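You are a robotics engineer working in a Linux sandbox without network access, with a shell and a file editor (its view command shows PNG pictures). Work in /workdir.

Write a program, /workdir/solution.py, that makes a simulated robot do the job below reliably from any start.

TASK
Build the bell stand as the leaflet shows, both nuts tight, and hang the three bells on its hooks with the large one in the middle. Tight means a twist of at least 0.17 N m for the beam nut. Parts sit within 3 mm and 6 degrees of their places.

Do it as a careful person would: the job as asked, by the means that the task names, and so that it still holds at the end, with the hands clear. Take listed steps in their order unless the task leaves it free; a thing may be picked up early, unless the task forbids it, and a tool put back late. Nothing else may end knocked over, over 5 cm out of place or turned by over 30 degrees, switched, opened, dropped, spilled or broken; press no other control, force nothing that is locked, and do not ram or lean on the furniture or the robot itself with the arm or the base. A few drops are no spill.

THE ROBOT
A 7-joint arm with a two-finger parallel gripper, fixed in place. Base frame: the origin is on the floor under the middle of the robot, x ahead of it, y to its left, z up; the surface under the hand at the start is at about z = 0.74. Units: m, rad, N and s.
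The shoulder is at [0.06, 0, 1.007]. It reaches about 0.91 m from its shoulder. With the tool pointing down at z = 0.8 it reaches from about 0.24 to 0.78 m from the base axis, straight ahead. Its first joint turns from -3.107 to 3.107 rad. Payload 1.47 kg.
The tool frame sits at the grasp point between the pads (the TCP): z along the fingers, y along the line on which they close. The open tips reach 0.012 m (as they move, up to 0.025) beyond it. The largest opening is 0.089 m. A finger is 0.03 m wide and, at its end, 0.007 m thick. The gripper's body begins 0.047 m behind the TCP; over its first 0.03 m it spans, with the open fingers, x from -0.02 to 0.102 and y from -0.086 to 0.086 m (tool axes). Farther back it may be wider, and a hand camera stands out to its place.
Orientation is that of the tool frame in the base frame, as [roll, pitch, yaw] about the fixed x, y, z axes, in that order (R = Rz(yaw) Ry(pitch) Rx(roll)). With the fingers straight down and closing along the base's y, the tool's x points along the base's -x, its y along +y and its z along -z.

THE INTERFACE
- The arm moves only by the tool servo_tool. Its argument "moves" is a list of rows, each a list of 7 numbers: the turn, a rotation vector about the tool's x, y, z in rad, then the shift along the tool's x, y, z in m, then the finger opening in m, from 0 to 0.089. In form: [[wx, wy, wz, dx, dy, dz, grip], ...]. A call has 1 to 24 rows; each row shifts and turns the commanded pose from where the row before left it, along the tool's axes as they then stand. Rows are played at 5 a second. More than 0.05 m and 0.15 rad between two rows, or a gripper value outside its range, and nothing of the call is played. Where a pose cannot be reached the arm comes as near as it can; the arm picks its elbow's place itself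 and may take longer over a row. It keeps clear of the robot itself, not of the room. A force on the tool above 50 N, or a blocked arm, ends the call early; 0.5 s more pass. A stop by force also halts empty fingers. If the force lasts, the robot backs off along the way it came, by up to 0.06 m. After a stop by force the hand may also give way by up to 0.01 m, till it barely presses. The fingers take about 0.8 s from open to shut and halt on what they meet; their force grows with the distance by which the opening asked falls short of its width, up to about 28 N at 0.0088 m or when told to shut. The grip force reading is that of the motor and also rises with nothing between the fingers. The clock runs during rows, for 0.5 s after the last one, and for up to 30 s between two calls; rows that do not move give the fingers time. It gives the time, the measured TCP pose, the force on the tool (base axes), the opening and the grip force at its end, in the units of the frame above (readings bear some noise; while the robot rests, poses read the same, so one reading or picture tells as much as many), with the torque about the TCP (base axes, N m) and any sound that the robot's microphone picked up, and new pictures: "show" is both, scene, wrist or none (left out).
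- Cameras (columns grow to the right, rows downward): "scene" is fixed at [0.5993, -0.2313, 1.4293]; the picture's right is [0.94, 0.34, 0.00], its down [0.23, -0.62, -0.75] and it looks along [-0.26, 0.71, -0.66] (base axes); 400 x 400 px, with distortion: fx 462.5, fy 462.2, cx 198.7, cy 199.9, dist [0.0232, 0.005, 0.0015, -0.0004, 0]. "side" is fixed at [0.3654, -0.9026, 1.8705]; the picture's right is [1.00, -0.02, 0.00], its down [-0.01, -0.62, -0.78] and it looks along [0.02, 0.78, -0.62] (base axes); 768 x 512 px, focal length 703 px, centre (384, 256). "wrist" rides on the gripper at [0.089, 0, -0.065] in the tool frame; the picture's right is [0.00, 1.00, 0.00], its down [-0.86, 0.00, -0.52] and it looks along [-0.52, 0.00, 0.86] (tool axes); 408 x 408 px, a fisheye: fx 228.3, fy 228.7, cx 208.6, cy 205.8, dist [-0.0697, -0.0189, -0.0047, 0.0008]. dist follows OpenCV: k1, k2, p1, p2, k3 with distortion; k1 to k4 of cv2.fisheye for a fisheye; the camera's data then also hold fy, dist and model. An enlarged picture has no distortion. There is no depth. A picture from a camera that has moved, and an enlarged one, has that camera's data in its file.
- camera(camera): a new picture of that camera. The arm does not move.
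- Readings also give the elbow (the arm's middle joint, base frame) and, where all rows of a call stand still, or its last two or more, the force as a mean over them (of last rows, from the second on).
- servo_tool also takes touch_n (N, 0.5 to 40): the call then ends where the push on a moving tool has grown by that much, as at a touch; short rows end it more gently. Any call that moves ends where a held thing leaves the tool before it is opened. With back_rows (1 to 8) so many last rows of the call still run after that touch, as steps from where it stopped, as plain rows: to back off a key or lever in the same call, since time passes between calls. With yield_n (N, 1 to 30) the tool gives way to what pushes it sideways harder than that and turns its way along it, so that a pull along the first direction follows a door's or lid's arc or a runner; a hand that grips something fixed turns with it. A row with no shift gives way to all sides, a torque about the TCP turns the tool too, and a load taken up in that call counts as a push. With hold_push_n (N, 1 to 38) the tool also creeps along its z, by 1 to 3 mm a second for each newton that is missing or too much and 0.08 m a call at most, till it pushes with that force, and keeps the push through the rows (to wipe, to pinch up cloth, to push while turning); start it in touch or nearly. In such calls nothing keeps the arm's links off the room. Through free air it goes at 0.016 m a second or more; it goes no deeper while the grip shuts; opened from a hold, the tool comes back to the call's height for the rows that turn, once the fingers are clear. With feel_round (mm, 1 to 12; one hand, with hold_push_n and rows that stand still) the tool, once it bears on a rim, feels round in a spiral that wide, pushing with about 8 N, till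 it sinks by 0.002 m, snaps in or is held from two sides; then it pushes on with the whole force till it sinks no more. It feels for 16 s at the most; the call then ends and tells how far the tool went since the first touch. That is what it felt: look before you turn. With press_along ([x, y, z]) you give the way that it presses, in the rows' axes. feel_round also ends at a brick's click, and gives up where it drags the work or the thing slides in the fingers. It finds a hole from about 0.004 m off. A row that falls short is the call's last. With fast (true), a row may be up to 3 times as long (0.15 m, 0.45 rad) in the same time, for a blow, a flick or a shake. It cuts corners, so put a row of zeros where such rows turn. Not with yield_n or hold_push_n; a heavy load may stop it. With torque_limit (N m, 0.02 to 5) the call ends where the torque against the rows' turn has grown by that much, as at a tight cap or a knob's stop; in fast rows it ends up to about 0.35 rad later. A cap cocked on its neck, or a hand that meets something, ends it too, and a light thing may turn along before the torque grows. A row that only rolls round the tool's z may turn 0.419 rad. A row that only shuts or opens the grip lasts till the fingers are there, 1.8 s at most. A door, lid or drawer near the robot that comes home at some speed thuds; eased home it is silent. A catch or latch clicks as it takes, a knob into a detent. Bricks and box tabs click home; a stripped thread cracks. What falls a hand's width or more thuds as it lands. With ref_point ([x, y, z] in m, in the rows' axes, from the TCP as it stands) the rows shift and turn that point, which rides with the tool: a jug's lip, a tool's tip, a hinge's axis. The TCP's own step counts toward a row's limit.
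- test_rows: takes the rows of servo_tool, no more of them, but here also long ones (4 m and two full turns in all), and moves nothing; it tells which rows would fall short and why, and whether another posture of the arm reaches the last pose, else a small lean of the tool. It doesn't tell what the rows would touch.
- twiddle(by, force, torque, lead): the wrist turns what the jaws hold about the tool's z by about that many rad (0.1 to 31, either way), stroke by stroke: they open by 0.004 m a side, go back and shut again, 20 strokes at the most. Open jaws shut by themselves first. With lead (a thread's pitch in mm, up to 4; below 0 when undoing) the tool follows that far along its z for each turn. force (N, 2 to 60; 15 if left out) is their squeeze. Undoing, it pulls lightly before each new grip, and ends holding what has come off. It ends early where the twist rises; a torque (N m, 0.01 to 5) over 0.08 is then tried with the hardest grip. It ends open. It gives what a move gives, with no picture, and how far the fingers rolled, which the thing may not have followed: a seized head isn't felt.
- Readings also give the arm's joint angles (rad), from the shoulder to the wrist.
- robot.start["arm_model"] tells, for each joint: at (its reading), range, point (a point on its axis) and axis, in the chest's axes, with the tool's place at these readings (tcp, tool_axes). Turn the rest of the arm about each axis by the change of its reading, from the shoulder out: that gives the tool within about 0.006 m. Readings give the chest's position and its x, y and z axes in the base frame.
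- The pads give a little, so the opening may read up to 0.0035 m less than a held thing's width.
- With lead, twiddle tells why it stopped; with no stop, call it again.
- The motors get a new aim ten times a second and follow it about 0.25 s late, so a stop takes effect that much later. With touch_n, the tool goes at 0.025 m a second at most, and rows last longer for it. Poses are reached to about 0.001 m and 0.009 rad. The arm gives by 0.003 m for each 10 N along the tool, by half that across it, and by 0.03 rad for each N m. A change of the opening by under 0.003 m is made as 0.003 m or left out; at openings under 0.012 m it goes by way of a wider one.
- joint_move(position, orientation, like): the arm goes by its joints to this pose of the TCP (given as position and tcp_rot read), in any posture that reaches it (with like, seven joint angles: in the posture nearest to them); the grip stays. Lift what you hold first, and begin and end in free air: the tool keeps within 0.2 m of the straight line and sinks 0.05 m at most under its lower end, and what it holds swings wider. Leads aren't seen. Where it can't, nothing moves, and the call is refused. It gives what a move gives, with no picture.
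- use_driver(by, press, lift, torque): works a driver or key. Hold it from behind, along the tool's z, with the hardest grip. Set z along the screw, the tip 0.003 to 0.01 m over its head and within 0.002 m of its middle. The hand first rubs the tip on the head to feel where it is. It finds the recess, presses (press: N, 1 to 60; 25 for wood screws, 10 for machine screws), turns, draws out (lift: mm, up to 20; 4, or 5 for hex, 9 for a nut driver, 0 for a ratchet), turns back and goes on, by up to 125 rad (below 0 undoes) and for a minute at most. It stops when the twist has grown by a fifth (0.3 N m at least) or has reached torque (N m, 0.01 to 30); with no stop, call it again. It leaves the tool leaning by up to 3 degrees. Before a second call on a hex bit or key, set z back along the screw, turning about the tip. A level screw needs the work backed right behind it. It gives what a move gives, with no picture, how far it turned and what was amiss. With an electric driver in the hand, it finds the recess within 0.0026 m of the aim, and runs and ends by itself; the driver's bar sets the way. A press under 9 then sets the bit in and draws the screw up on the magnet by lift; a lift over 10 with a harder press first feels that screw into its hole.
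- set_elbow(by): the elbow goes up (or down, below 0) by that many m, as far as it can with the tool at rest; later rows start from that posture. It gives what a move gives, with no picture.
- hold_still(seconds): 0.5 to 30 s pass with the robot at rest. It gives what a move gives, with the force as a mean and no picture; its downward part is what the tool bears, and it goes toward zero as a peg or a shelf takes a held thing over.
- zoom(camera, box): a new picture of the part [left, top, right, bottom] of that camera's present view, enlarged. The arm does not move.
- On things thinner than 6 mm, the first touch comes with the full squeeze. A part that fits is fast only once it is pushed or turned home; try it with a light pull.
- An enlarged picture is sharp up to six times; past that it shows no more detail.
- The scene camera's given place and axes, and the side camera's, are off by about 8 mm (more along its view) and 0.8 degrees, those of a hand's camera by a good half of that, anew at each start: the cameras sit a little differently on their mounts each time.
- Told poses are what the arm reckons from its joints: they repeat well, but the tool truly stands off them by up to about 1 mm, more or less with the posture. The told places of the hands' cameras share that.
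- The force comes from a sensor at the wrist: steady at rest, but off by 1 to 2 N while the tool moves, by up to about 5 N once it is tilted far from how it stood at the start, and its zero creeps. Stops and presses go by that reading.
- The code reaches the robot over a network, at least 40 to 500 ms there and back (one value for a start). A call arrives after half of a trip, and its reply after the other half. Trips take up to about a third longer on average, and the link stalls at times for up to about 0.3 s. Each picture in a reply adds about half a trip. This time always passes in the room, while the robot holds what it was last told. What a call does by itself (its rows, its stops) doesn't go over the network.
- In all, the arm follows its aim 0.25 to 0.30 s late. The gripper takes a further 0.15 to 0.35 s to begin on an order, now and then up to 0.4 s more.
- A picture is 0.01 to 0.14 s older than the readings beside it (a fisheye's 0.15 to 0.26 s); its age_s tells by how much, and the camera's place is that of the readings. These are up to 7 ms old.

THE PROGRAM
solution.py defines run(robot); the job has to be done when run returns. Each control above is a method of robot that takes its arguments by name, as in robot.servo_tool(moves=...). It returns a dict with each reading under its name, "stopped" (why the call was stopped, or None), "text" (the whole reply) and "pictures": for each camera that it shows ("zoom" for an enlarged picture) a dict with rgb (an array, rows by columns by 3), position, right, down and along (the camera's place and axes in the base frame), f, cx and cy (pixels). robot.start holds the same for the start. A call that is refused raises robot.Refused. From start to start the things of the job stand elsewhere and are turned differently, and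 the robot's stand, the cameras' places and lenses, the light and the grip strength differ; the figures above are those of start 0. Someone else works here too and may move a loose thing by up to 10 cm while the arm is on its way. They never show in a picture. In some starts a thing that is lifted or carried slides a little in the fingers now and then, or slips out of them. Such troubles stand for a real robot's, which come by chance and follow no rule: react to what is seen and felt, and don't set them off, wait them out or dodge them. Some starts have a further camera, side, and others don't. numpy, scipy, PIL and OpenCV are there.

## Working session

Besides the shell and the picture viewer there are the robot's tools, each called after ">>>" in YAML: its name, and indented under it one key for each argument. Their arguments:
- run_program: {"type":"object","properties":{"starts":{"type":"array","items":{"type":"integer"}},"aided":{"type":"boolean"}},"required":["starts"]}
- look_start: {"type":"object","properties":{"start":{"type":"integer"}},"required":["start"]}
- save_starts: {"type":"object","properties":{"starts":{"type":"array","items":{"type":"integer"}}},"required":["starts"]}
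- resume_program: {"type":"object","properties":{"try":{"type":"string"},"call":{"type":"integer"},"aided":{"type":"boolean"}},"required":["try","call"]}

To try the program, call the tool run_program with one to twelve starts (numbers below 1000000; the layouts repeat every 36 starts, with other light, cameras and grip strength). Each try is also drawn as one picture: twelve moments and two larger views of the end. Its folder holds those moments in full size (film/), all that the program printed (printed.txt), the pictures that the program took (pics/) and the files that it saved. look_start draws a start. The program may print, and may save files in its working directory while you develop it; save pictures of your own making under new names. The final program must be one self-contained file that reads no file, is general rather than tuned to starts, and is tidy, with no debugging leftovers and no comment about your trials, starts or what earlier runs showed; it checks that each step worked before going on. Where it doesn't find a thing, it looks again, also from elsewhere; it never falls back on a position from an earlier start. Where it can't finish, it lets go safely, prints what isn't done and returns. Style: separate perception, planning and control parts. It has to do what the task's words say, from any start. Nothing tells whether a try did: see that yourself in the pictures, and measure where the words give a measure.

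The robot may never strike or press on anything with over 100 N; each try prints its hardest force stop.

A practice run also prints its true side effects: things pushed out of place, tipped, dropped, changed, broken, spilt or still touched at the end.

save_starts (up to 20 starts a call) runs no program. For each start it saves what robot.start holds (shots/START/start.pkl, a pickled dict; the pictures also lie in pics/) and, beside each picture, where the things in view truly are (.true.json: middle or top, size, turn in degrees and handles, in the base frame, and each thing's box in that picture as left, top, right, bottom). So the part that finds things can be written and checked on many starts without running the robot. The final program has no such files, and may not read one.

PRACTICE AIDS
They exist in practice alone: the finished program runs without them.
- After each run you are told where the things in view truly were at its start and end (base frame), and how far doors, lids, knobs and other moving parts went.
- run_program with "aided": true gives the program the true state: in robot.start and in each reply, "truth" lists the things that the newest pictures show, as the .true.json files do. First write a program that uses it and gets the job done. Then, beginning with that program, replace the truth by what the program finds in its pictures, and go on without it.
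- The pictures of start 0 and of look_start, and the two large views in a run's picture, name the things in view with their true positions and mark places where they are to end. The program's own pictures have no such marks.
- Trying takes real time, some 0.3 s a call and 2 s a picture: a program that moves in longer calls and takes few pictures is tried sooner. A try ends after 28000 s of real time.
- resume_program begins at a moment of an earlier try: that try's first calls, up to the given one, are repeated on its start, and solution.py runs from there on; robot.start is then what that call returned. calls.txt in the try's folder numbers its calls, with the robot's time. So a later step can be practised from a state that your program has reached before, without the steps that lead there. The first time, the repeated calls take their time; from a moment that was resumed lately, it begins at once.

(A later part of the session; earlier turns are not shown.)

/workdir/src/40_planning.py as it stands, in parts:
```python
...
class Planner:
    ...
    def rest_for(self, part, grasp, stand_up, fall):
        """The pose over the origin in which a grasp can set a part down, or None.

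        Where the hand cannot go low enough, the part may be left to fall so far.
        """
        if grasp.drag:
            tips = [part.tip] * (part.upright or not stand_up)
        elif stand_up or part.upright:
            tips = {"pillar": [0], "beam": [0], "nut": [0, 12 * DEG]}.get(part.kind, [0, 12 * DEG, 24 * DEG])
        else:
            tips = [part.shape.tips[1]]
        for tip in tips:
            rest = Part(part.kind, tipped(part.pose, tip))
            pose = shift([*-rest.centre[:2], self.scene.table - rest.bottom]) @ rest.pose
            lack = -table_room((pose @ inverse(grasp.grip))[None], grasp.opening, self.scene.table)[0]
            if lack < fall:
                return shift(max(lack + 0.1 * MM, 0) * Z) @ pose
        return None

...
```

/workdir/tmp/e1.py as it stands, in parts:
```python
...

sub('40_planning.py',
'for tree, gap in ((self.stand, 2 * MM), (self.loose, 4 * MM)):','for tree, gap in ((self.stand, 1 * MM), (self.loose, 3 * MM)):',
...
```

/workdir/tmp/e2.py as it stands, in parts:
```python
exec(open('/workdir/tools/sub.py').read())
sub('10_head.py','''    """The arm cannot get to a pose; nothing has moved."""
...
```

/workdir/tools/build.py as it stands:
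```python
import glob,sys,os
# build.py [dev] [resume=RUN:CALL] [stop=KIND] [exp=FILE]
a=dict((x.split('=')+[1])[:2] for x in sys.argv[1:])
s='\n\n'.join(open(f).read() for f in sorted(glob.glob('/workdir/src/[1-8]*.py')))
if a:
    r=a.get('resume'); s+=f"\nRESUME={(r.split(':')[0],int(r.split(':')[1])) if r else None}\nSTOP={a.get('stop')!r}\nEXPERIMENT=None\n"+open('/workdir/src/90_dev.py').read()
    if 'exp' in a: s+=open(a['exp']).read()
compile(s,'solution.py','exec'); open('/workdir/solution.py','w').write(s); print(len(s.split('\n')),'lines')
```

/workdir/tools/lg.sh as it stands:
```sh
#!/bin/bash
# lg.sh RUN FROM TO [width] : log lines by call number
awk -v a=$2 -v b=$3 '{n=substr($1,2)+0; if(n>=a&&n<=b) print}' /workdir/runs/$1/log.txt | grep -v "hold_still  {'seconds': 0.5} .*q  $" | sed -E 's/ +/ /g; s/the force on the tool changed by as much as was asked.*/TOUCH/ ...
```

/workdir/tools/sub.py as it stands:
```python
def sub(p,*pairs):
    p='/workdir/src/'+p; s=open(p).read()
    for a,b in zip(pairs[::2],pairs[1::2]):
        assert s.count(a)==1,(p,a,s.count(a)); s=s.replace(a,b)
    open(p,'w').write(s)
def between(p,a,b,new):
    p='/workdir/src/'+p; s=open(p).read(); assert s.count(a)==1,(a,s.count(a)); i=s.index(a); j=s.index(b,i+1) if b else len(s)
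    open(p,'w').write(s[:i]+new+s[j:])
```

```bash
cd /workdir && export OPENBLAS_NUM_THREADS=1 && python3 - <<'E'
exec(open('/workdir/tools/sub.py').read())
sub('40_planning.py','tips = [part.tip] * (part.upright or not stand_up)','tips = [part.tip] if part.upright or not stand_up else []')
E
python3 tools/build.py dev && (python3 tools/kin2.py 11 13 17 24 25 7 8 & python3 tools/kin2.py 9 14 15 16 18 19 20 21 22 23; wait)
```

```text
2554 lines
9 pi:33/16 pi:59/16 be:60/15 nuT:15/0 nu:46/17 nuT:6/0 nu:41/30 sm:27/5 la:17/4 sm:27/5 [3.31 1.1 ] 7
11 pi:33/16 pi:45/16 beDT: be:42/16 nuT:3/0 nuT:NOLOW nu:31/25 nuDT: nuT:7/0 nu:31/21 la:55/37 sm:51/14 sm:58/34 [3.57 1.8 ] 10
14 pi:56/17 pi:48/16 be:40/24 nuT:9/0 nu:52/38 nuT:13/0 nu:24/18 la:18/16 sm:17/5 sm:29/9 [3.04 1.42] 8
13 pi:31/16 pi:30/16 beDT: be:35/25 nuT:26/0 nuT:23/8 nu:33/23 nuT:9/0 nuT:14/0 nu:24/18 la:41/24 sm:8/7 sm:32/6 [3.05 1.43] 13
15 pi:35/16 pi:52/16 be:53/29 nuT:9/0 nu:33/20 nuT:6/0 nuT:5/0 nu:39/23 sm:13/5 la:47/39 sm:38/30 [3.3  1.78] 8
17 pi:21/16 pi:34/16 be:47/21 nuT:24/0 nu:44/37 nuT:5/0 nu:27/23 sm:25/7 la:23/7 sm:40/7 [2.9  1.32] 8
16 pi:39/16 pi:39/17 be:39/19 nuT:16/0 nu:45/43 nuT:45/19 nuT:NOLOW nu:25/18 sm:41/25 la:42/17 sm:14/5 [3.46 1.78] 8
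18 pi:48/16 pi:28/16 be:59/25 nuT:6/0 nu:46/39 nuT:7/0 nu:24/22 sm:23/21 la:32/6 sm:20/5 [2.92 1.5 ] 8
24 pi:38/16 pi:29/16 beDT: be:41/27 nuT:9/0 nu:56/24 nuT:28/0 nuT:5/0 nu:24/18 sm:50/5 sm:24/15 la:55/17 [3.59 1.38] 9
19 pi:50/16 pi:48/16 be:47/27 nuT:9/0 nu:52/35 nuT:14/0 nu:33/18 sm:13/9 la:19/6 sm:24/5 [3.09 1.31] 7
25 pi:26/16 pi:27/16 beDT: be:33/15 nuT:2/0 nuT:23/13 nu:23/18 nuT:24/0 nuT:12/0 nu:65/37 sm:46/7 la:57/17 sm:45/16 [3.83 1.56] 13
20 pi:41/16 pi:40/16 be:42/24 nuT:6/0 nuT:3/0 nu:44/24 nuT:30/0 nuT:3/0 nu:29/18 sm:37/24 la:39/14 sm:19/10 [3.31 1.46] 14
7 pi:25/16 pi:27/16 be:41/17 nuT:5/0 nu:41/39 nuT:29/17 nuT:3/0 nu:23/21 sm:46/5 la:53/4 sm:41/16 [3.32 1.51] 10
8 pi:25/16 pi:68/17 be:52/23 nuT:4/0 nu:27/18 nuT:12/0 nu:32/22 la:29/7 sm:27/15 sm:26/9 [3.02 1.27] 7
21 pi:27/16 pi:35/16 be:48/18 nuT:10/0 nu:31/29 nuT:7/0 nuT:21/17 nu:26/24 sm:51/26 la:26/7 sm:30/6 [3.12 1.58] 14
22 pi:35/16 pi:45/16 be:41/15 nuT:12/0 nu:33/23 nuT:71/48 nu:30/18 sm:61/42 sm:58/42 la:61/45 [4.47 2.66] 9
23 pi:26/16 pi:54/16 be:51/35 nuT:13/0 nu:36/18 nuT:12/0 nu:76/42 sm:31/5 la:24/4 sm:25/6 [3.47 1.43] 7
```

>>> run_program:
  starts: [2,3,10,12]
  aided: true

```text
start 2: the program ran to its end; ended at 1519 s after 626 calls; force stops 0; side effects: none; picture: runs/021_start2/film.png
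truly, at the start (base frame, m): bell stand base middle [0.318, 0.467, 0.813], turned -28.0 degrees; hook beam middle [0.132, 0.769, 0.762], turned 63.0 degrees; brass pillar middle [0.082, 0.521, 0.792], turned -12.0 degrees; brass pillar middle [0.004, 0.588, 0.792], turned 53.0 degrees; small bell middle [0.218, 0.386, 0.77], turned 135.0 degrees; large bell middle [0.482, 0.308, 0.775], turned 67.0 degrees; small bell middle [0.3, 0.33, 0.77], turned 32.0 degrees; beam nut middle [0.141, 0.447, 0.752], turned -167.0 degrees; beam nut middle [0.134, 0.634, 0.752], turned -42.0 degrees
truly, at the end (base frame, m): bell stand base middle [0.318, 0.467, 0.813], turned -28.0 degrees; hook beam middle [0.311, 0.453, 0.89], turned -28.0 degrees; brass pillar middle [0.234, 0.511, 0.816], turned -119.0 degrees; brass pillar middle [0.403, 0.423, 0.816], turned -140.0 degrees; small bell middle [0.258, 0.47, 0.847], turned 153.0 degrees; large bell middle [0.391, 0.357, 0.775], turned 113.0 degrees; small bell middle [0.355, 0.419, 0.847], turned 152.0 degrees; beam nut middle [0.234, 0.511, 0.894], turned 12.0 degrees; beam nut middle [0.402, 0.423, 0.894], turned -26.0 degrees; bell stand leaflet middle [0.505, 0.547, 0.873], turned -44.0 degrees
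[321] stopped in row 14: the held thing left the t
[357] ex large bell 0.86 [-115, 64, 35] 0
[407] no way was found to move the large bell.
[439] ex large bell 0.91 [-115, 63, 35] 0
[439] no way was found to move the large bell.
[470] ex large bell 0.93 [-115, 63, 35] 0
[470] no way was found to move the large bell.
[501] ex large bell 0.93 [-115, 63, 35] 0
[501] no way was found to move the large bell.
[532] ex large bell 0.93 [-115, 63, 35] 0
[532] no way was found to move the large bell.
[563] ex large bell 0.94 [-115, 63, 35] 0
[563] no way was found to move the large bell.
[594] ex large bell 0.94 [-115, 63, 35] 0
[594] no way was found to move the large bell.
[625] ex large bell 0.93 [-115, 63, 35] 0
[625] no way was found to move the large bell.
Not done: the large bell.

start 3: the program ran to its end; ended at 1033 s after 488 calls; force stops 0; side effects: none; picture: runs/021_start3/film.png
truly, at the start (base frame, m): bell stand base middle [0.239, 0.325, 0.813], turned 164.0 degrees; hook beam middle [0.217, 0.635, 0.762], turned -140.0 degrees; brass pillar middle [0.281, 0.459, 0.792], turned 28.0 degrees; brass pillar middle [0.092, 0.497, 0.792], turned -43.0 degrees; small bell middle [0.389, 0.157, 0.77], turned 142.0 degrees; large bell middle [0.406, 0.366, 0.775], turned -82.0 degrees; small bell middle [0.622, 0.145, 0.77], turned -93.0 degrees; beam nut middle [-0.004, 0.548, 0.752], turned -10.0 degrees; beam nut middle [0.047, 0.644, 0.752], turned -177.0 degrees
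truly, at the end (base frame, m): bell stand base middle [0.239, 0.325, 0.813], turned 164.0 degrees; hook beam middle [0.245, 0.341, 0.89], turned 164.0 degrees; brass pillar middle [0.33, 0.299, 0.816], turned 162.0 degrees; brass pillar middle [0.148, 0.351, 0.816], turned -44.0 degrees; small bell middle [0.389, 0.157, 0.77], turned 142.0 degrees; large bell middle [0.406, 0.366, 0.775], turned -82.0 degrees; small bell middle [0.622, 0.145, 0.77], turned -93.0 degrees; beam nut middle [0.33, 0.299, 0.894], turned 163.0 degrees; beam nut middle [0.357, 0.262, 0.754], turned -123.0 degrees; bell stand leaflet middle [0.483, 0.498, 0.873], turned -45.0 degrees
[183] the nut has left the hand.
[198] ex nut 0.0 [-139, 31, 11] 151
[276] no way was found to move the nut.
[296] ex nut 0.0 [-131, 28, 15] 77
[307] no way was found to move the nut.
[326] ex nut 0.0 [-136, 28, 9] 167
[337] no way was found to move the nut.
[356] ex nut 0.0 [-137, 31, 19] 14
[367] no way was found to move the nut.
[386] ex nut 0.0 [-137, 31, 19] 13
[397] no way was found to move the nut.
[416] ex nut 0.0 [-138, 31, 19] 21
[427] no way was found to move the nut.
[446] ex nut 0.0 [-137, 31, 19] 13
[457] no way was found to move the nut.
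[476] ex nut 0.0 [-137, 31, 19] 14
[487] no way was found to move the nut.
Not done: the second nut, the large bell, the first small bell, the second small bell.

start 10: the program ran to its end; ended at 1024 s after 437 calls; force stops 0; side effects: none; picture: runs/021_start10/film.png
truly, at the start (base frame, m): bell stand base middle [0.399, 0.16, 0.813], turned -6.0 degrees; hook beam middle [0.633, 0.383, 0.762], turned 116.0 degrees; brass pillar middle [0.489, 0.332, 0.792], turned -170.0 degrees; brass pillar middle [0.404, 0.359, 0.792], turned -40.0 degrees; small bell middle [0.421, 0.011, 0.77], turned -132.0 degrees; large bell middle [0.349, -0.29, 0.775], turned -162.0 degrees; small bell middle [0.5, 0.003, 0.77], turned 35.0 degrees; beam nut middle [0.289, -0.097, 0.752], turned -158.0 degrees; beam nut middle [0.497, 0.392, 0.752], turned 91.0 degrees; bell stand leaflet middle [0.646, 0.001, 0.873], turned -89.0 degrees
truly, at the end (base frame, m): bell stand base middle [0.398, 0.16, 0.813], turned -6.0 degrees; hook beam middle [0.399, 0.175, 0.89], turned 174.0 degrees; brass pillar middle [0.493, 0.15, 0.816], turned 169.0 degrees; brass pillar middle [0.304, 0.17, 0.816], turned -127.0 degrees; small bell middle [0.345, 0.191, 0.847], turned -6.0 degrees; large bell middle [0.4, 0.186, 0.842], turned -3.0 degrees; small bell middle [0.455, 0.179, 0.847], turned -6.0 degrees; beam nut middle [0.304, 0.17, 0.894], turned -61.0 degrees; beam nut middle [0.493, 0.15, 0.894], turned -91.0 degrees
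truly, parts that move: light switch rocker turns from -7 (shut) to 7 (open) degrees: 7 at the start, 7 to 7 on the way, 7 at the end
[111] stopped in row 5: the held thing left the to
[141] ex pillar 0.9 [-11, -63, 52] 0
The stand is built and the bells hang.

start 12: the program ran to its end; ended at 1025 s after 418 calls; force stops 0; side effects: none; picture: runs/021_start12/film.png
truly, at the start (base frame, m): bell stand base middle [0.507, 0.186, 0.813], turned 166.0 degrees; hook beam middle [0.666, 0.586, 0.762], turned -122.0 degrees; brass pillar middle [0.434, 0.574, 0.792], turned 125.0 degrees; brass pillar middle [0.376, 0.338, 0.792], turned 159.0 degrees; small bell middle [0.507, 0.042, 0.77], turned 57.0 degrees; large bell middle [0.465, -0.07, 0.775], turned -128.0 degrees; small bell middle [0.581, -0.063, 0.77], turned -15.0 degrees; beam nut middle [0.601, 0.296, 0.752], turned -107.0 degrees; beam nut middle [0.398, 0.442, 0.752], turned -64.0 degrees; bell stand leaflet middle [0.744, 0.11, 0.873], turned -90.0 degrees
truly, at the end (base frame, m): bell stand base middle [0.507, 0.185, 0.813], turned 166.0 degrees; hook beam middle [0.502, 0.169, 0.89], turned -14.0 degrees; brass pillar middle [0.599, 0.162, 0.816], turned 81.0 degrees; brass pillar middle [0.415, 0.209, 0.816], turned -4.0 degrees; small bell middle [0.553, 0.147, 0.847], turned -14.0 degrees; large bell middle [0.499, 0.161, 0.842], turned 165.0 degrees; small bell middle [0.445, 0.172, 0.847], turned 166.0 degrees; beam nut middle [0.599, 0.162, 0.894], turned 76.0 degrees; beam nut middle [0.415, 0.209, 0.894], turned 95.0 degrees; bell stand leaflet middle [0.744, 0.11, 0.873], turned -90.0 degrees
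[122] stopped in row 20: the held thing left the t
[154] ex beam 0.93 [11, -181, 22] 0
The stand is built and the bells hang.
```

```bash
cd /workdir && export OPENBLAS_NUM_THREADS=1; bash tools/lg.sh 021_start2 300 408 170 | grep -v "joint_move" | head -70; ls runs/021_start2/dbg/*ex* runs/021_start3/dbg/*ex* | head -20
```

```text
[300 709s] twiddle {'by': 30.0,'torque': 0.08,'lead': 1.0} [0.4027,0.4227,0.9087] F [-0.21,-0.73,-0.72] T [0.12,-0.03,-0.01] w 0.0381 0.1 q fingers rolled: 16.755 | strok
[301 771s] twiddle {'by': 26.388386927384094,'torque': 0.08,'lead': 1.0} [0.402,0.4238,0.9068] F [-0.13,-0.46,-1.05] T [0.1,-0.07,-0.01] w 0.0381 0.1 q fingers rolled: 15
[302 806s] twiddle {'by': 10.680386927384093,'torque': 0.08,'lead': 1.0} [0.403,0.4231,0.9058] F [-0.45,-0.82,-0.28] T [0.13,-0.06,-0.01] w 0.0381 0.1 q [0.51,0.34,0.42,1
[303 837s] twiddle {'by': 7.0,'torque': 0.35} [0.4022,0.4226,0.9043] F [-0.57,-0.69,-0.59] T [0.13,-0.08,-0.02] w 0.0375 0.1 q [0.56,0.33,0.36,1.82,-0.12,1.02,0.33] finge
[304 849s] twiddle {'by': 0.8,'torque': 0.18} [0.4021,0.4226,0.9043] F [-0.48,-0.71,-0.64] T [0.13,-0.1,-0.02] w 0.0381 0.1 q [0.58,0.33,0.34,1.82,-0.12,1.02,0.47] finger
[305 850s] servo_tool 3 [0.4021,0.4226,0.9043] F [-0.42,-0.7,-0.64] T [0.11,-0.1,-0.02] w 0.0381 0.0 q [0.58,0.33,0.34,1.82,-0.12,1.02,0.47] 
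[306 854s] servo_tool 15 {'touch_n': 12.0} [0.4035,0.4226,0.975] F [-0.5,-0.6,-0.6] T [0.09,-0.08,-0.02] w 0.0381 0.1 q [0.58,0.27,0.35,1.7,-0.09,1.21,0.45] 
[308 855s] fit nut [ 0.87 221.1 ] [0.87,0.87,0.87,0.86,0.86] moved [0.2 0.3 0.8] [-0. -0. -0.] [0.4029,0.4231,0.8947] yaw -177.8 tilt 0.1 ERR [0.9,0.1,0.7] true yaw -26.0
[308 855s] STEP ['large bell','first small bell','second small bell']
[308 855s] PLAN large bell [0.483 0.31 0.774] lean 10 -> large bell lean 10 cost 1.9 0.5s
[311 860s] servo_tool 3 [0.467,0.3164,0.8806] F [-0.43,-0.7,-0.44] T [0.1,-0.06,0.01] w 0.0408 0.0 q 
[313 861s] scan gone [] missing [] 0.1s
[314 861s] fit large bell [ 0.99 392.6 ] moved [-0.9 -1.7 0.3] [ 0. 0. -0.4] [0.4817,0.3082,0.7747] yaw 66.7 tilt 0.0 ERR [-0.3,0.2,-0.3] true yaw 67.0 tilt 0
[315 863s] servo_tool 2 [0.4701,0.3128,0.8561] F [-0.5,-0.7,-0.6] T [0.11,-0.11,0.01] w 0.0408 0.0 q 
[316 865s] servo_tool 10 {'touch_n': 4.0} [0.4778,0.3095,0.8114] F [-0.3,-0.6,-0.7] T [0.09,-0.06,0.01] w 0.0408 0.0 q 
[317 867s] servo_tool 3 [0.4774,0.3104,0.8112] F [-0.46,-0.85,-0.49] T [0.13,-0.07,0.02] w 0.0257 27.9 q 
[317 867s] STEP held ['large bell','first small bell','second small bell']
[318 869s] servo_tool 5 {'touch_n': 12.0} [0.4775,0.3099,0.8315] F [-0.3,-0.8,-2.3] T [0.11,-0.07,0.01] w 0.0257 27.9 q 
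[320 870s] fit large bell held [ 0.88 303.1 ] [0.88,0.88,0.89,0.68,0.88,0.89,0.28,0.5] moved [ 0.2 0.7 -0.2] [-0.3 0.1 -0.1] [0.4821,0.3081,0.7949] yaw 66.8 tilt 0.3 ERR 
[320 870s] LOW [1,1,1,1,1,1,1,1,1,1,1,4,5,6,7,7,7,7,7,5,8] 0.3s
[321 874s] servo_tool 24 [0.3722,0.339,0.857] F [-0.4,-0.7,-0.7] T [0.11,-0.07,0.0] w 0.0 17.5 q [0.49,0.05,0.34,2.38,-0.05,0.56,0.15] stopped in row 14: the held thing l
[321 874s] raise the arm stopped: stopped in row 14: the held thing left the tool; the commanded pose is now the measured one
[322 875s] hold_still {'seconds': 0.5} [0.3725,0.3391,0.857] F [-0.37,-0.84,-0.65] T [0.12,-0.09,0.0] w 0.0 17.0 q [0.49,0.05,0.34,2.38,-0.05,0.57,0.15] 
[323 878s] servo_tool 14 {'touch_n': 12.0} [0.3644,0.3318,0.9269] F [-0.5,-0.9,-0.6] T [0.15,-0.09,-0.01] w 0.0 17.4 q [0.49,-0.12,0.34,2.33,0.04,0.77,0.08] 
[323 878s] STEP ['large bell','first small bell','second small bell']
[325 882s] servo_tool 3 [0.3748,0.3395,0.9737] F [-0.49,-0.76,-0.66] T [0.14,-0.09,-0.01] w 0.0888 0.0 q 
[340 903s] EXAMINE large bell 0.13 4 0.89 [0.3906,0.3571,0.7748] yaw 113.9 tilt 0.0 ERR [-0.4,0.1,-0.2] true yaw 113.0 tilt 0 rel [-115. 64. 35.] 9.2s
[357 934s] EXAMINE large bell 0.025 4 0.86 [0.3906,0.3568,0.7748] yaw 112.3 tilt 0.0 ERR [-0.4,-0.2,-0.2] true yaw 113.0 tilt 0 rel [-115. 64. 35.] 10.5s
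[357 934s] STEP ['large bell','first small bell','second small bell']
[357 934s] PLAN small bell [0.299 0.331 0.769] lean 10 -> second small bell lean 10 cost 2.2 0.4s
[358 947s] servo_tool 3 [0.3727,0.3268,0.9311] F [-0.29,-0.8,-0.23] T [0.14,-0.04,0.0] w 0.04 0.1 q 
[361 950s] scan gone [] missing [] 0.1s
[362 950s] fit small bell [ 0.96 340.9 ] moved [ 1. -1.2 1.2] [-0.1 -0.2 0.2] [0.2998,0.3297,0.77] yaw 31.6 tilt 0.1 ERR [-0.2,-0.3,-0.0] true yaw 32.0 tilt 0
[363 951s] servo_tool 2 [0.2937,0.3398,0.8424] F [-0.3,-0.8,-0.2] T [0.11,-0.07,0.01] w 0.04 0.1 q 
[364 954s] servo_tool 10 {'touch_n': 4.0} [0.2976,0.3329,0.7972] F [-0.2,-0.8,-0.3] T [0.12,-0.05,0.02] w 0.04 0.1 q 
[365 956s] servo_tool 3 [0.2975,0.333,0.7974] F [-0.31,-0.75,-0.19] T [0.12,-0.06,0.02] w 0.0257 27.7 q 
[365 956s] STEP held ['large bell','first small bell','second small bell']
[366 957s] servo_tool 5 {'touch_n': 12.0} [0.2977,0.3327,0.817] F [-0.5,-1.0,-1.2] T [0.15,-0.09,0.02] w 0.0257 27.9 q 
[368 958s] fit small bell held [ 0.94 319.1 ] moved [0.2 0.4 0.1] [-0. 0.3 0.2] [0.2997,0.3296,0.7895] yaw 31.6 tilt 0.2 ERR [-0.3,-0.4,0.5] true yaw 32.0 tilt 0
[368 958s] LOW [1,1,1,1,1,1,1,1,1,1,1,1,1,1,1,1,1,1,1,3,3,3,3,3,3,3,4,4,4,9] 0.3s
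[369 964s] servo_tool 24 [0.296,0.3252,0.8266] F [-0.1,-1.1,-1.6] T [0.18,-0.04,0.01] w 0.0257 27.4 q 
[370 966s] servo_tool 8 [0.3243,0.3611,0.8861] F [-0.4,-1.0,-1.2] T [0.15,-0.08,-0.01] w 0.0257 27.8 q 
[372 968s] scan gone [] missing [] 0.1s
[373 968s] fit base [ 0.95 317. ] moved [0.4 0. 0.1] [ 0.1 0. -0.1] [0.3187,0.4673,0.8128] yaw 152.1 tilt 0.0 ERR [0.7,0.3,-0.2] true yaw -28.0 tilt 0
[374 968s] fit small bell held [ 0.97 319.8 ] moved [-0. -0. 0.1] [ 0.1 0.1 -0.1] [0.3268,0.3649,0.8583] yaw 152.4 tilt 0.1 ERR [0.8,-0.1,-0.7] true yaw 152.0 tilt 0
[375 969s] servo_tool 3 [0.3368,0.3841,0.8866] F [-0.4,-0.9,-1.2] T [0.16,-0.09,-0.01] w 0.0257 27.7 q 
[376 971s] servo_tool 6 {'touch_n': 3.0} [0.349,0.4062,0.8861] F [-0.2,-0.9,-1.2] T [0.13,-0.04,-0.01] w 0.0257 27.2 q 
[377 972s] servo_tool 3 {'touch_n': 3.0} [0.353,0.4153,0.8817] F [0.0,-0.9,-1.2] T [0.15,-0.02,0.0] w 0.0257 27.5 q 
[378 973s] servo_tool 2 {'touch_n': 3.0} [0.3532,0.4154,0.8753] F [-0.3,-1.3,-1.1] T [0.2,-0.05,0.0] w 0.0257 28.4 q 
[379 974s] short -0.0
[380 976s] servo_tool 3 [0.3531,0.4153,0.8749] F [-0.23,-1.08,-0.53] T [0.15,-0.03,0.0] w 0.0397 0.1 q 
[381 980s] servo_tool 15 {'touch_n': 12.0} [0.3477,0.405,0.9445] F [-0.3,-1.1,-0.4] T [0.19,-0.06,-0.01] w 0.0397 0.0 q 
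[383 981s] fit small bell [ 0.98 194.3 ] moved [1.4 1. 0.2] [-0.4 -1.3 -0.1] [0.356,0.4192,0.8472] yaw 152.0 tilt 1.3 ERR [-0.0,0.2,0.2] true yaw 152.0 tilt 1
[383 981s] STEP ['large bell','first small bell']
[383 981s] PLAN small bell [0.217 0.387 0.769] lean 10 -> first small bell lean 10 cost 2.1 0.1s
[386 984s] scan gone [] missing [] 0.1s
[387 984s] fit small bell [ 0.93 353.5 ] moved [ 0.9 -1.2 1. ] [ 0.2 -0.1 -0.3] [0.2182,0.3856,0.7696] yaw -44.9 tilt 0.1 ERR [0.2,-0.4,-0.4] true yaw 135.0 tilt 0
[388 985s] servo_tool 2 [0.21,0.3769,0.8416] F [-0.2,-0.9,-0.3] T [0.15,-0.05,0.02] w 0.0397 0.1 q 
[389 988s] servo_tool 10 {'touch_n': 4.0} [0.2158,0.3827,0.7972] F [0.0,-0.8,-0.2] T [0.14,-0.03,0.0] w 0.0397 0.0 q 
[390 990s] servo_tool 3 [0.2158,0.3827,0.7974] F [-0.06,-0.93,0.02] T [0.17,-0.06,0.0] w 0.0257 27.6 q 
[390 990s] STEP held ['large bell','first small bell']
[391 991s] servo_tool 5 {'touch_n': 12.0} [0.2154,0.3825,0.8172] F [-0.3,-1.0,-1.1] T [0.17,-0.05,0.0] w 0.0257 28.0 q 
[393 992s] fit small bell held [ 0.94 327.1 ] moved [0.1 0.8 0. ] [-0.5 0.3 -0.1] [0.2183,0.3853,0.7899] yaw -45.0 tilt 0.2 ERR [0.3,0.3,-0.1] true yaw 135.0 tilt 0
[393 992s] LOW [3,3,4,4,4,9] 0.3s
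[394 995s] servo_tool 8 [0.2275,0.4121,0.8864] F [-0.3,-1.0,-1.4] T [0.16,-0.05,0.0] w 0.0257 27.8 q 
[396 996s] scan gone [] missing [] 0.1s
[397 996s] fit base [ 0.92 323.8 ] moved [-0.1 -0.9 -0.5] [-0. -0. 0.1] [0.3186,0.4664,0.8123] yaw 152.1 tilt 0.0 ERR [0.6,-0.6,-0.7] true yaw -28.0 tilt 0
[398 996s] fit small bell held [ 0.94 320.8 ] moved [-0. -0.1 0.2] [0. 0.1 0. ] [0.2295,0.4157,0.8583] yaw -28.2 tilt 0.2 ERR [0.5,-0.3,-0.7] true yaw 152.0 tilt 0
[399 998s] servo_tool 3 [0.2396,0.4342,0.8852] F [-0.3,-1.4,-1.6] T [0.21,-0.07,0.01] w 0.0257 27.5 q 
[400 1000s] servo_tool 6 {'touch_n': 3.0} [0.2519,0.4566,0.8862] F [-0.1,-1.0,-1.3] T [0.17,-0.04,0.0] w 0.0257 27.9 q 
runs/021_start2/dbg/0340_ex0largebell.jpg
runs/021_start2/dbg/0340_ex1largebell.jpg
runs/021_start2/dbg/0357_ex0largebell.jpg
runs/021_start2/dbg/0357_ex1largebell.jpg
runs/021_start2/dbg/0423_ex0largebell.jpg
runs/021_start2/dbg/0423_ex1largebell.jpg
runs/021_start2/dbg/0439_ex0largebell.jpg
runs/021_start2/dbg/0439_ex1largebell.jpg
runs/021_start2/dbg/0454_ex0largebell.jpg
runs/021_start2/dbg/0454_ex1largebell.jpg
runs/021_start2/dbg/0470_ex0largebell.jpg
runs/021_start2/dbg/0470_ex1largebell.jpg
runs/021_start2/dbg/0485_ex0largebell.jpg
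runs/021_start2/dbg/0485_ex1largebell.jpg
runs/021_start2/dbg/0501_ex0largebell.jpg
runs/021_start2/dbg/0501_ex1largebell.jpg
runs/021_start2/dbg/0516_ex0largebell.jpg
runs/021_start2/dbg/0516_ex1largebell.jpg
runs/021_start2/dbg/0532_ex0largebell.jpg
runs/021_start2/dbg/0532_ex1largebell.jpg
```

```bash
cd /workdir && bash tools/lg.sh 021_start3 165 277 190 | grep -v "joint_move" | head -70; cat tools/mont.py
```

```text
[166 280s] fit nut held [ 0.95 226.6 ] moved [-0.8 -0.1 -0.3] [-0.3 -0.9 -0. ] [0.1006,0.5907,0.777] yaw 149.9 tilt 0.8 ERR [0.6,-0.3,1.0] true yaw -32.0 tilt 0
[166 280s] LOW [1,1,1,1,1,1,1,1,1,1,1,1,1,1,1,1,1,8,10,12,14,15,15,15,16,16,16,16,16,16] 0.3s
[167 286s] servo_tool 24 [0.3135,0.4102,0.8819] F [0.0,-0.2,0.1] T [0.02,0.0,0.01] w 0.0249 24.9 q 
[168 289s] servo_tool 11 [0.331,0.3014,0.9281] F [-1.0,5.2,3.3] T [0.17,0.01,-0.01] w 0.0207 24.5 q [1.18,-0.19,-0.33,2.36,-0.09,0.95,1.44] 
[169 291s] hold_still {'seconds': 0.5} [0.3305,0.301,0.928] F [-0.84,5.05,3.35] T [0.18,0.0,-0.01] w 0.0207 25.1 q [1.18,-0.2,-0.33,2.36,-0.09,0.95,1.45] 
[170 291s] scan gone [] missing [] 0.1s
[171 291s] fit base [ 0.97 166.5 ] moved [ 0.1 -0.2 0.1] [-0.1 0. -0.1] [0.2393,0.3247,0.8132] yaw 163.9 tilt 0.1 ERR [0.3,-0.3,0.2] true yaw 164.0 tilt 0
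[172 291s] fit nut held [ 0.76 142.1 ] [0.14,0.26,0.34,0.76,0.25,0.32,0.17,0.41] moved [-11.2 0.5 15.1] [ -0.8 -12.9 -0.5] [0.3237,0.3028,0.9006] yaw 119.1 tilt 12.9 ERR [1.7,-1.2,3.6] true 
[172 291s] LOW [16,16,16,16,16] 0.3s
[173 295s] servo_tool 5 [0.3323,0.2978,0.942] F [0.4,0.1,0.1] T [0.0,0.09,0.0] w 0.0203 25.2 q 
[175 296s] scan gone [] missing [] 0.1s
[176 296s] fit base [ 0.99 164.7 ] moved [ 0.2 0.2 -0.1] [ 0. -0. -0.1] [0.2395,0.3248,0.8131] yaw 163.8 tilt 0.1 ERR [0.5,-0.2,0.1] true yaw 164.0 tilt 0
[177 296s] fit nut held [ 0.7 108. ] [0.7,0.67,0.68,0.39,0.53,0.64,0.36,0.31] moved [-0.2 0.3 -0.1] [-0.4 -1.4 -0.2] [0.3316,0.2979,0.9149] yaw 119.2 tilt 1.4 ERR [1.6,-1.1,3.9] true yaw -73
[178 299s] servo_tool 3 [0.3313,0.2977,0.9349] F [-0.1,-1.1,2.7] T [-0.06,0.13,-0.01] w 0.0203 24.5 q 
[179 300s] short 12.8
[180 302s] servo_tool 4 {'touch_n': 5.0} [0.3312,0.2974,0.9348] F [0.2,-0.6,1.4] T [-0.02,0.14,-0.01] w 0.0203 24.9 q stopped in row 2: TOUCH
[181 303s] short 12.7
[181 303s] short 12.7
[182 306s] servo_tool 3 {'hold_push_n': 8.0,'feel_round': 5.0,'press_along': [-0.26576753258738645,0.023705841864153747,0.9637456364020146]} [0.3314,0.2928,0.9346] F [-0.07,-1.66,8.33] T [0.
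[183 308s] raise the nut has left the hand
[184 311s] servo_tool 14 {'touch_n': 12.0} [0.3139,0.301,1.0022] F [0.6,0.3,0.5] T [-0.03,0.1,-0.02] w 0.0 19.0 q 
[184 311s] STEP ['first nut','second nut']
[186 315s] servo_tool 3 [0.2811,0.3223,1.0001] F [0.93,0.25,0.39] T [-0.02,0.13,-0.03] w 0.0887 0.1 q 
[198 333s] EXAMINE nut 0.13 4 0.78 [0.3642,0.2563,0.7514] yaw -52.0 tilt 150.6 ERR [7.2,-5.7,-2.6] true yaw -123.0 tilt 79 rel [-139. 31. 11.] 4.0s
[198 333s] EXAMINE nut 0.025 0 0.0 0.0 rel [-139. 31. 11.] 0.0s
[201 341s] scan gone [] missing ['nut'] 0.1s
[205 344s] identify [0.367 0.258 0.76 ] None
[205 344s] scan gone [] missing ['nut'] 0.3s
[209 348s] identify [0.365 0.262 0.76 ] ('nut','[0.357,0.2606,0.7501] yaw 165.3 tilt 122.9 ERR [0.0,-1.4,-3.9] true yaw -123.0 tilt 79',array([ 0.95,238. ]))
[209 348s] scan gone [] missing [] 0.4s
[209 348s] STEP ['first nut','second nut']
[209 348s] PLAN nut [-0.004 0.547 0.752] lean -30 -> [0.046 0.547 0.74 ] lean 62 cost 4.3 0.4s
[210 352s] servo_tool 3 [0.3292,0.3849,1.0816] F [0.7,-0.07,0.7] T [-0.02,0.11,0.05] w 0.0388 0.1 q 
[213 356s] scan gone [] missing [] 0.1s
[214 356s] fit nut [ 0.91 410.6 ] moved [0.8 0.5 0.5] [ 0.1 0.3 -0.5] [-0.0034,0.5476,0.7523] yaw -10.5 tilt 92.2 ERR [0.6,-0.4,0.3] true yaw -10.0 tilt 93
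[215 358s] servo_tool 2 [0.0298,0.5412,0.81] F [0.0,-0.4,1.4] T [0.03,-0.11,-0.02] w 0.0388 0.1 q 
[216 361s] servo_tool 10 {'touch_n': 4.0} [0.0068,0.5454,0.7709] F [0.1,-0.3,1.9] T [0.01,-0.12,-0.01] w 0.0388 0.0 q 
[217 363s] servo_tool 3 [0.0069,0.5455,0.7699] F [0.0,-0.55,1.67] T [0.04,-0.13,-0.04] w 0.0249 24.7 q 
[217 363s] STEP held ['first nut','second nut']
[218 365s] servo_tool 5 {'touch_n': 12.0} [0.0075,0.5453,0.7907] F [-0.4,0.0,0.4] T [-0.02,-0.14,-0.01] w 0.0249 24.7 q 
[220 366s] fit nut held [ 0.87 333.3 ] [0.87,0.88,0.89,0.93,0.85,0.94,0.81,0.94] moved [-1.9 -0.1 0.3] [ 0. -1.2 -0.1] [-0.0042,0.5474,0.7726] yaw -10.5 tilt 93.5 ERR [-0.2,-0.6,-0.4] true y
[220 366s] LOW [1,1,2,2,2,2,2,2,2,2,2,2,2,1,1,2,2,2,1,1,1,1,1,1,1,1,1,2] 0.3s
[221 373s] servo_tool 24 [0.0283,0.5476,0.7852] F [-0.1,-0.5,0.9] T [0.02,-0.21,-0.05] w 0.0249 25.0 q [1.01,0.68,0.4,1.85,0.73,0.92,-0.69] 
[222 379s] servo_tool 24 [0.0466,0.5448,0.7816] F [0.2,0.2,1.0] T [-0.08,-0.22,0.02] w 0.0249 24.0 q [0.64,0.91,0.71,1.84,0.68,0.94,-2.28] 
[223 380s] servo_tool 2 [0.0641,0.5441,0.7888] F [0.1,-0.3,1.1] T [-0.05,-0.24,-0.04] w 0.0249 24.8 q [0.63,0.89,0.68,1.82,0.68,0.99,-2.28] 
[224 381s] hold_still {'seconds': 0.5} [0.0641,0.5442,0.7887] F [0.13,-0.3,1.14] T [-0.06,-0.24,-0.03] w 0.0249 24.9 q [0.63,0.89,0.68,1.82,0.68,0.99,-2.28] 
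[225 381s] scan gone [] missing [] 0.1s
[226 381s] fit nut held [ 0.87 336.6 ] [0.87,0.88,0.88,0.89,0.89,0.94,0.88,0.94] moved [ 0.2 -0. 0.1] [-0. 0.7 -0.2] [0.0466,0.547,0.7773] yaw 169.8 tilt 0.9 ERR [-0.4,0.0,-0.7] true yaw -11
[227 384s] servo_tool 1 [0.0639,0.5443,0.7835] F [0.4,-0.1,1.1] T [-0.05,-0.2,0.0] w 0.0249 24.9 q [0.64,0.89,0.68,1.81,0.67,0.98,-2.28] 
[228 385s] servo_tool 4 {'touch_n': 3.0} [0.0641,0.5444,0.768] F [0.0,-0.1,1.6] T [-0.07,-0.26,0.02] w 0.0249 24.5 q [0.65,0.93,0.66,1.8,0.66,0.96,-2.29] 
[229 387s] servo_tool 3 [0.0641,0.5443,0.768] F [0.16,0.01,1.8] T [-0.06,-0.23,0.02] w 0.0391 0.0 q [0.65,0.93,0.66,1.8,0.66,0.96,-2.29] 
[230 391s] servo_tool 14 {'touch_n': 12.0} [0.1252,0.5333,0.8005] F [0.1,0.1,1.7] T [-0.07,-0.2,0.03] w 0.0391 0.2 q [0.56,0.88,0.65,1.74,0.61,1.12,-2.26] 
[232 392s] fit nut [ 0.92 409.3 ] moved [ 1.3 -0.4 -0. ] [ 0. -0. 0.] [0.0471,0.547,0.757] yaw 170.0 tilt 0.0 ERR [0.1,-0.0,0.0] true yaw -10.0 tilt 0
[232 392s] STEP ['first nut','second nut']
[232 392s] PLAN nut [0.047 0.547 0.757] lean 0 -> first nut lean 0 cost 1.8 0.1s
[236 398s] scan gone [] missing [] 0.1s
[237 398s] fit nut [ 0.9 434.1] moved [-0.4 0.2 -0.2] [0. 0. 0.] [0.0467,0.5471,0.7569] yaw 170.0 tilt 0.0 ERR [-0.3,0.1,-0.1] true yaw -10.0 tilt 0
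[238 400s] servo_tool 2 [0.0468,0.547,0.8129] F [0.3,0.1,1.3] T [-0.02,0.03,0.01] w 0.0391 0.0 q 
[239 403s] servo_tool 10 {'touch_n': 4.0} [0.047,0.5473,0.767] F [0.3,0.1,1.1] T [-0.01,0.04,0.01] w 0.0391 0.0 q 
[240 405s] servo_tool 3 [0.0471,0.5473,0.7671] F [0.24,0.11,1.14] T [-0.04,0.06,0.01] w 0.0249 25.0 q 
[240 405s] STEP held ['first nut','second nut']
[241 406s] servo_tool 5 {'touch_n': 12.0} [0.047,0.547,0.7868] F [0.7,-0.1,0.1] T [0.02,0.1,0.0] w 0.0249 25.1 q 
[243 408s] fit nut held [ 0.97 228.6 ] moved [ 0.7 -0.1 -0.5] [-0. 0. 0.] [0.0464,0.5473,0.7777] yaw 169.8 tilt 0.2 ERR [-0.6,0.3,0.7] true yaw -10.0 tilt 0
[243 408s] LOW [1,1,1,1,1,1,1,1,1,1,1,1,1,1,1,1,1,1,1,1,1,1,1,1,1,8,9,10,12,14,15,15,16,16,16,16,16] 0.3s
[244 414s] servo_tool 24 [0.2393,0.4575,0.7793] F [0.4,0.5,0.4] T [-0.08,0.06,0.0] w 0.0249 25.4 q [1.73,0.43,-0.54,2.15,0.37,0.65,0.56] 
[245 419s] servo_tool 20 [0.3293,0.299,0.9247] F [0.3,0.1,0.4] T [-0.03,0.05,0.0] w 0.0249 25.0 q [1.72,-0.26,-0.84,2.35,-0.24,0.98,0.87] 
[246 420s] hold_still {'seconds': 0.5} [0.3294,0.2994,0.9248] F [0.38,0.13,0.47] T [-0.04,0.06,0.0] w 0.0249 24.9 q [1.72,-0.26,-0.84,2.35,-0.24,0.98,0.87] 
[247 420s] scan gone [] missing [] 0.1s
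[248 420s] fit base [ 0.99 97.3 ] moved [-0.2 -0.1 -0.3] [0. 0. 0.3] [0.2393,0.3248,0.8129] yaw 164.1 tilt 0.1 ERR [0.3,-0.2,-0.1] true yaw 164.0 tilt 0
[249 420s] fit nut held [ 0.99 175.7 ] moved [-0.4 0. 0.3] [-0. -0.5 -0. ] [0.3307,0.2992,0.9146] yaw 14.0 tilt 0.3 ERR [0.7,0.2,-0.4] true yaw -166.0 tilt 0
import sys, cv2, numpy as np
# usage: mont.py out cols scale files...
out, cols, sc = sys.argv[1], int(sys.argv[2]), float(sys.argv[3])
ims=[cv2.imread(f) for f in sys.argv[4:]]
ims=[cv2.resize(i,None,fx=sc,fy=sc,interpolation=cv2.INTER_CUBIC if sc>1 else cv2.INTER_AREA) for i in ims]
for i,f in zip(ims,sys.argv[4:]):
    cv2.putText(i,'/'.join(f.split('/')[-3:]).replace('pics/','').replace('.png',''),(3,12),0,0.4,(0,255,255),1)
h=max(i.shape[0] for i in ims); w=max(i.shape[1] for i in ims)
rows=(len(ims)+cols-1)//cols
M=np.zeros((rows*h,cols*w,3),np.uint8)
for k,i in enumerate(ims):
    M[k//cols*h:k//cols*h+i.shape[0],k%cols*w:k%cols*w+i.shape[1]]=i
cv2.imwrite(out,M)
```

```bash
cd /workdir && python3 tools/mont.py tmp/a.png 4 0.9 runs/021_start2/dbg/0357_ex0*.jpg runs/021_start2/dbg/0357_ex1*.jpg runs/021_start3/dbg/0198_ex0*.jpg runs/021_start3/dbg/0198_ex1*.jpg runs/021_start3/dbg/0209_id*.jpg runs/021_start3/dbg/0296_ex0*.jpg runs/021_start3/dbg/0296_ex1*.jpg runs/021_start3/dbg/0172_fit*.jpg; grep -h EXAMINE runs/021_start3/log.txt | cut -c1-170 | grep -v " 0 0.0"
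```

```text
[198 333s] EXAMINE nut 0.13 4 0.78 [0.3642, 0.2563, 0.7514] yaw -52.0 tilt 150.6 ERR [7.2, -5.7, -2.6] true yaw -123.0 tilt 79 rel [-139.   31.   11.] 4.0s
[296 698s] EXAMINE nut 0.13 4 0.79 [0.3574, 0.2619, 0.7549] yaw 148.5 tilt 76.7 ERR [0.4, -0.1, 0.9] true yaw -123.0 tilt 80 rel [-131.   28.   15.] 4.6s
[326 753s] EXAMINE nut 0.13 4 0.64 [0.3619, 0.2601, 0.7488] yaw 114.7 tilt 166.6 ERR [4.9, -1.9, -5.2] true yaw -123.0 tilt 80 rel [-136.   28.    9.] 4.4s
[356 806s] EXAMINE nut 0.13 4 0.65 [0.3625, 0.2573, 0.7588] yaw -135.2 tilt 14.1 ERR [5.5, -4.7, 4.8] true yaw -123.0 tilt 80 rel [-137.   31.   19.] 4.1s
[386 859s] EXAMINE nut 0.13 4 0.67 [0.3624, 0.2575, 0.7587] yaw -161.1 tilt 13.3 ERR [5.4, -4.5, 4.7] true yaw -123.0 tilt 80 rel [-137.   31.   19.] 3.1s
[416 910s] EXAMINE nut 0.13 4 0.64 [0.3633, 0.2567, 0.7592] yaw -53.7 tilt 20.8 ERR [6.3, -5.3, 5.2] true yaw -123.0 tilt 80 rel [-138.   31.   19.] 3.1s
[446 960s] EXAMINE nut 0.13 4 0.65 [0.3625, 0.2575, 0.7587] yaw -15.4 tilt 13.3 ERR [5.5, -4.5, 4.7] true yaw -123.0 tilt 80 rel [-137.   31.   19.] 2.9s
[476 1013s] EXAMINE nut 0.13 4 0.66 [0.3624, 0.2574, 0.7588] yaw -1.5 tilt 14.2 ERR [5.4, -4.6, 4.8] true yaw -123.0 tilt 80 rel [-137.   31.   19.] 3.0s
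```

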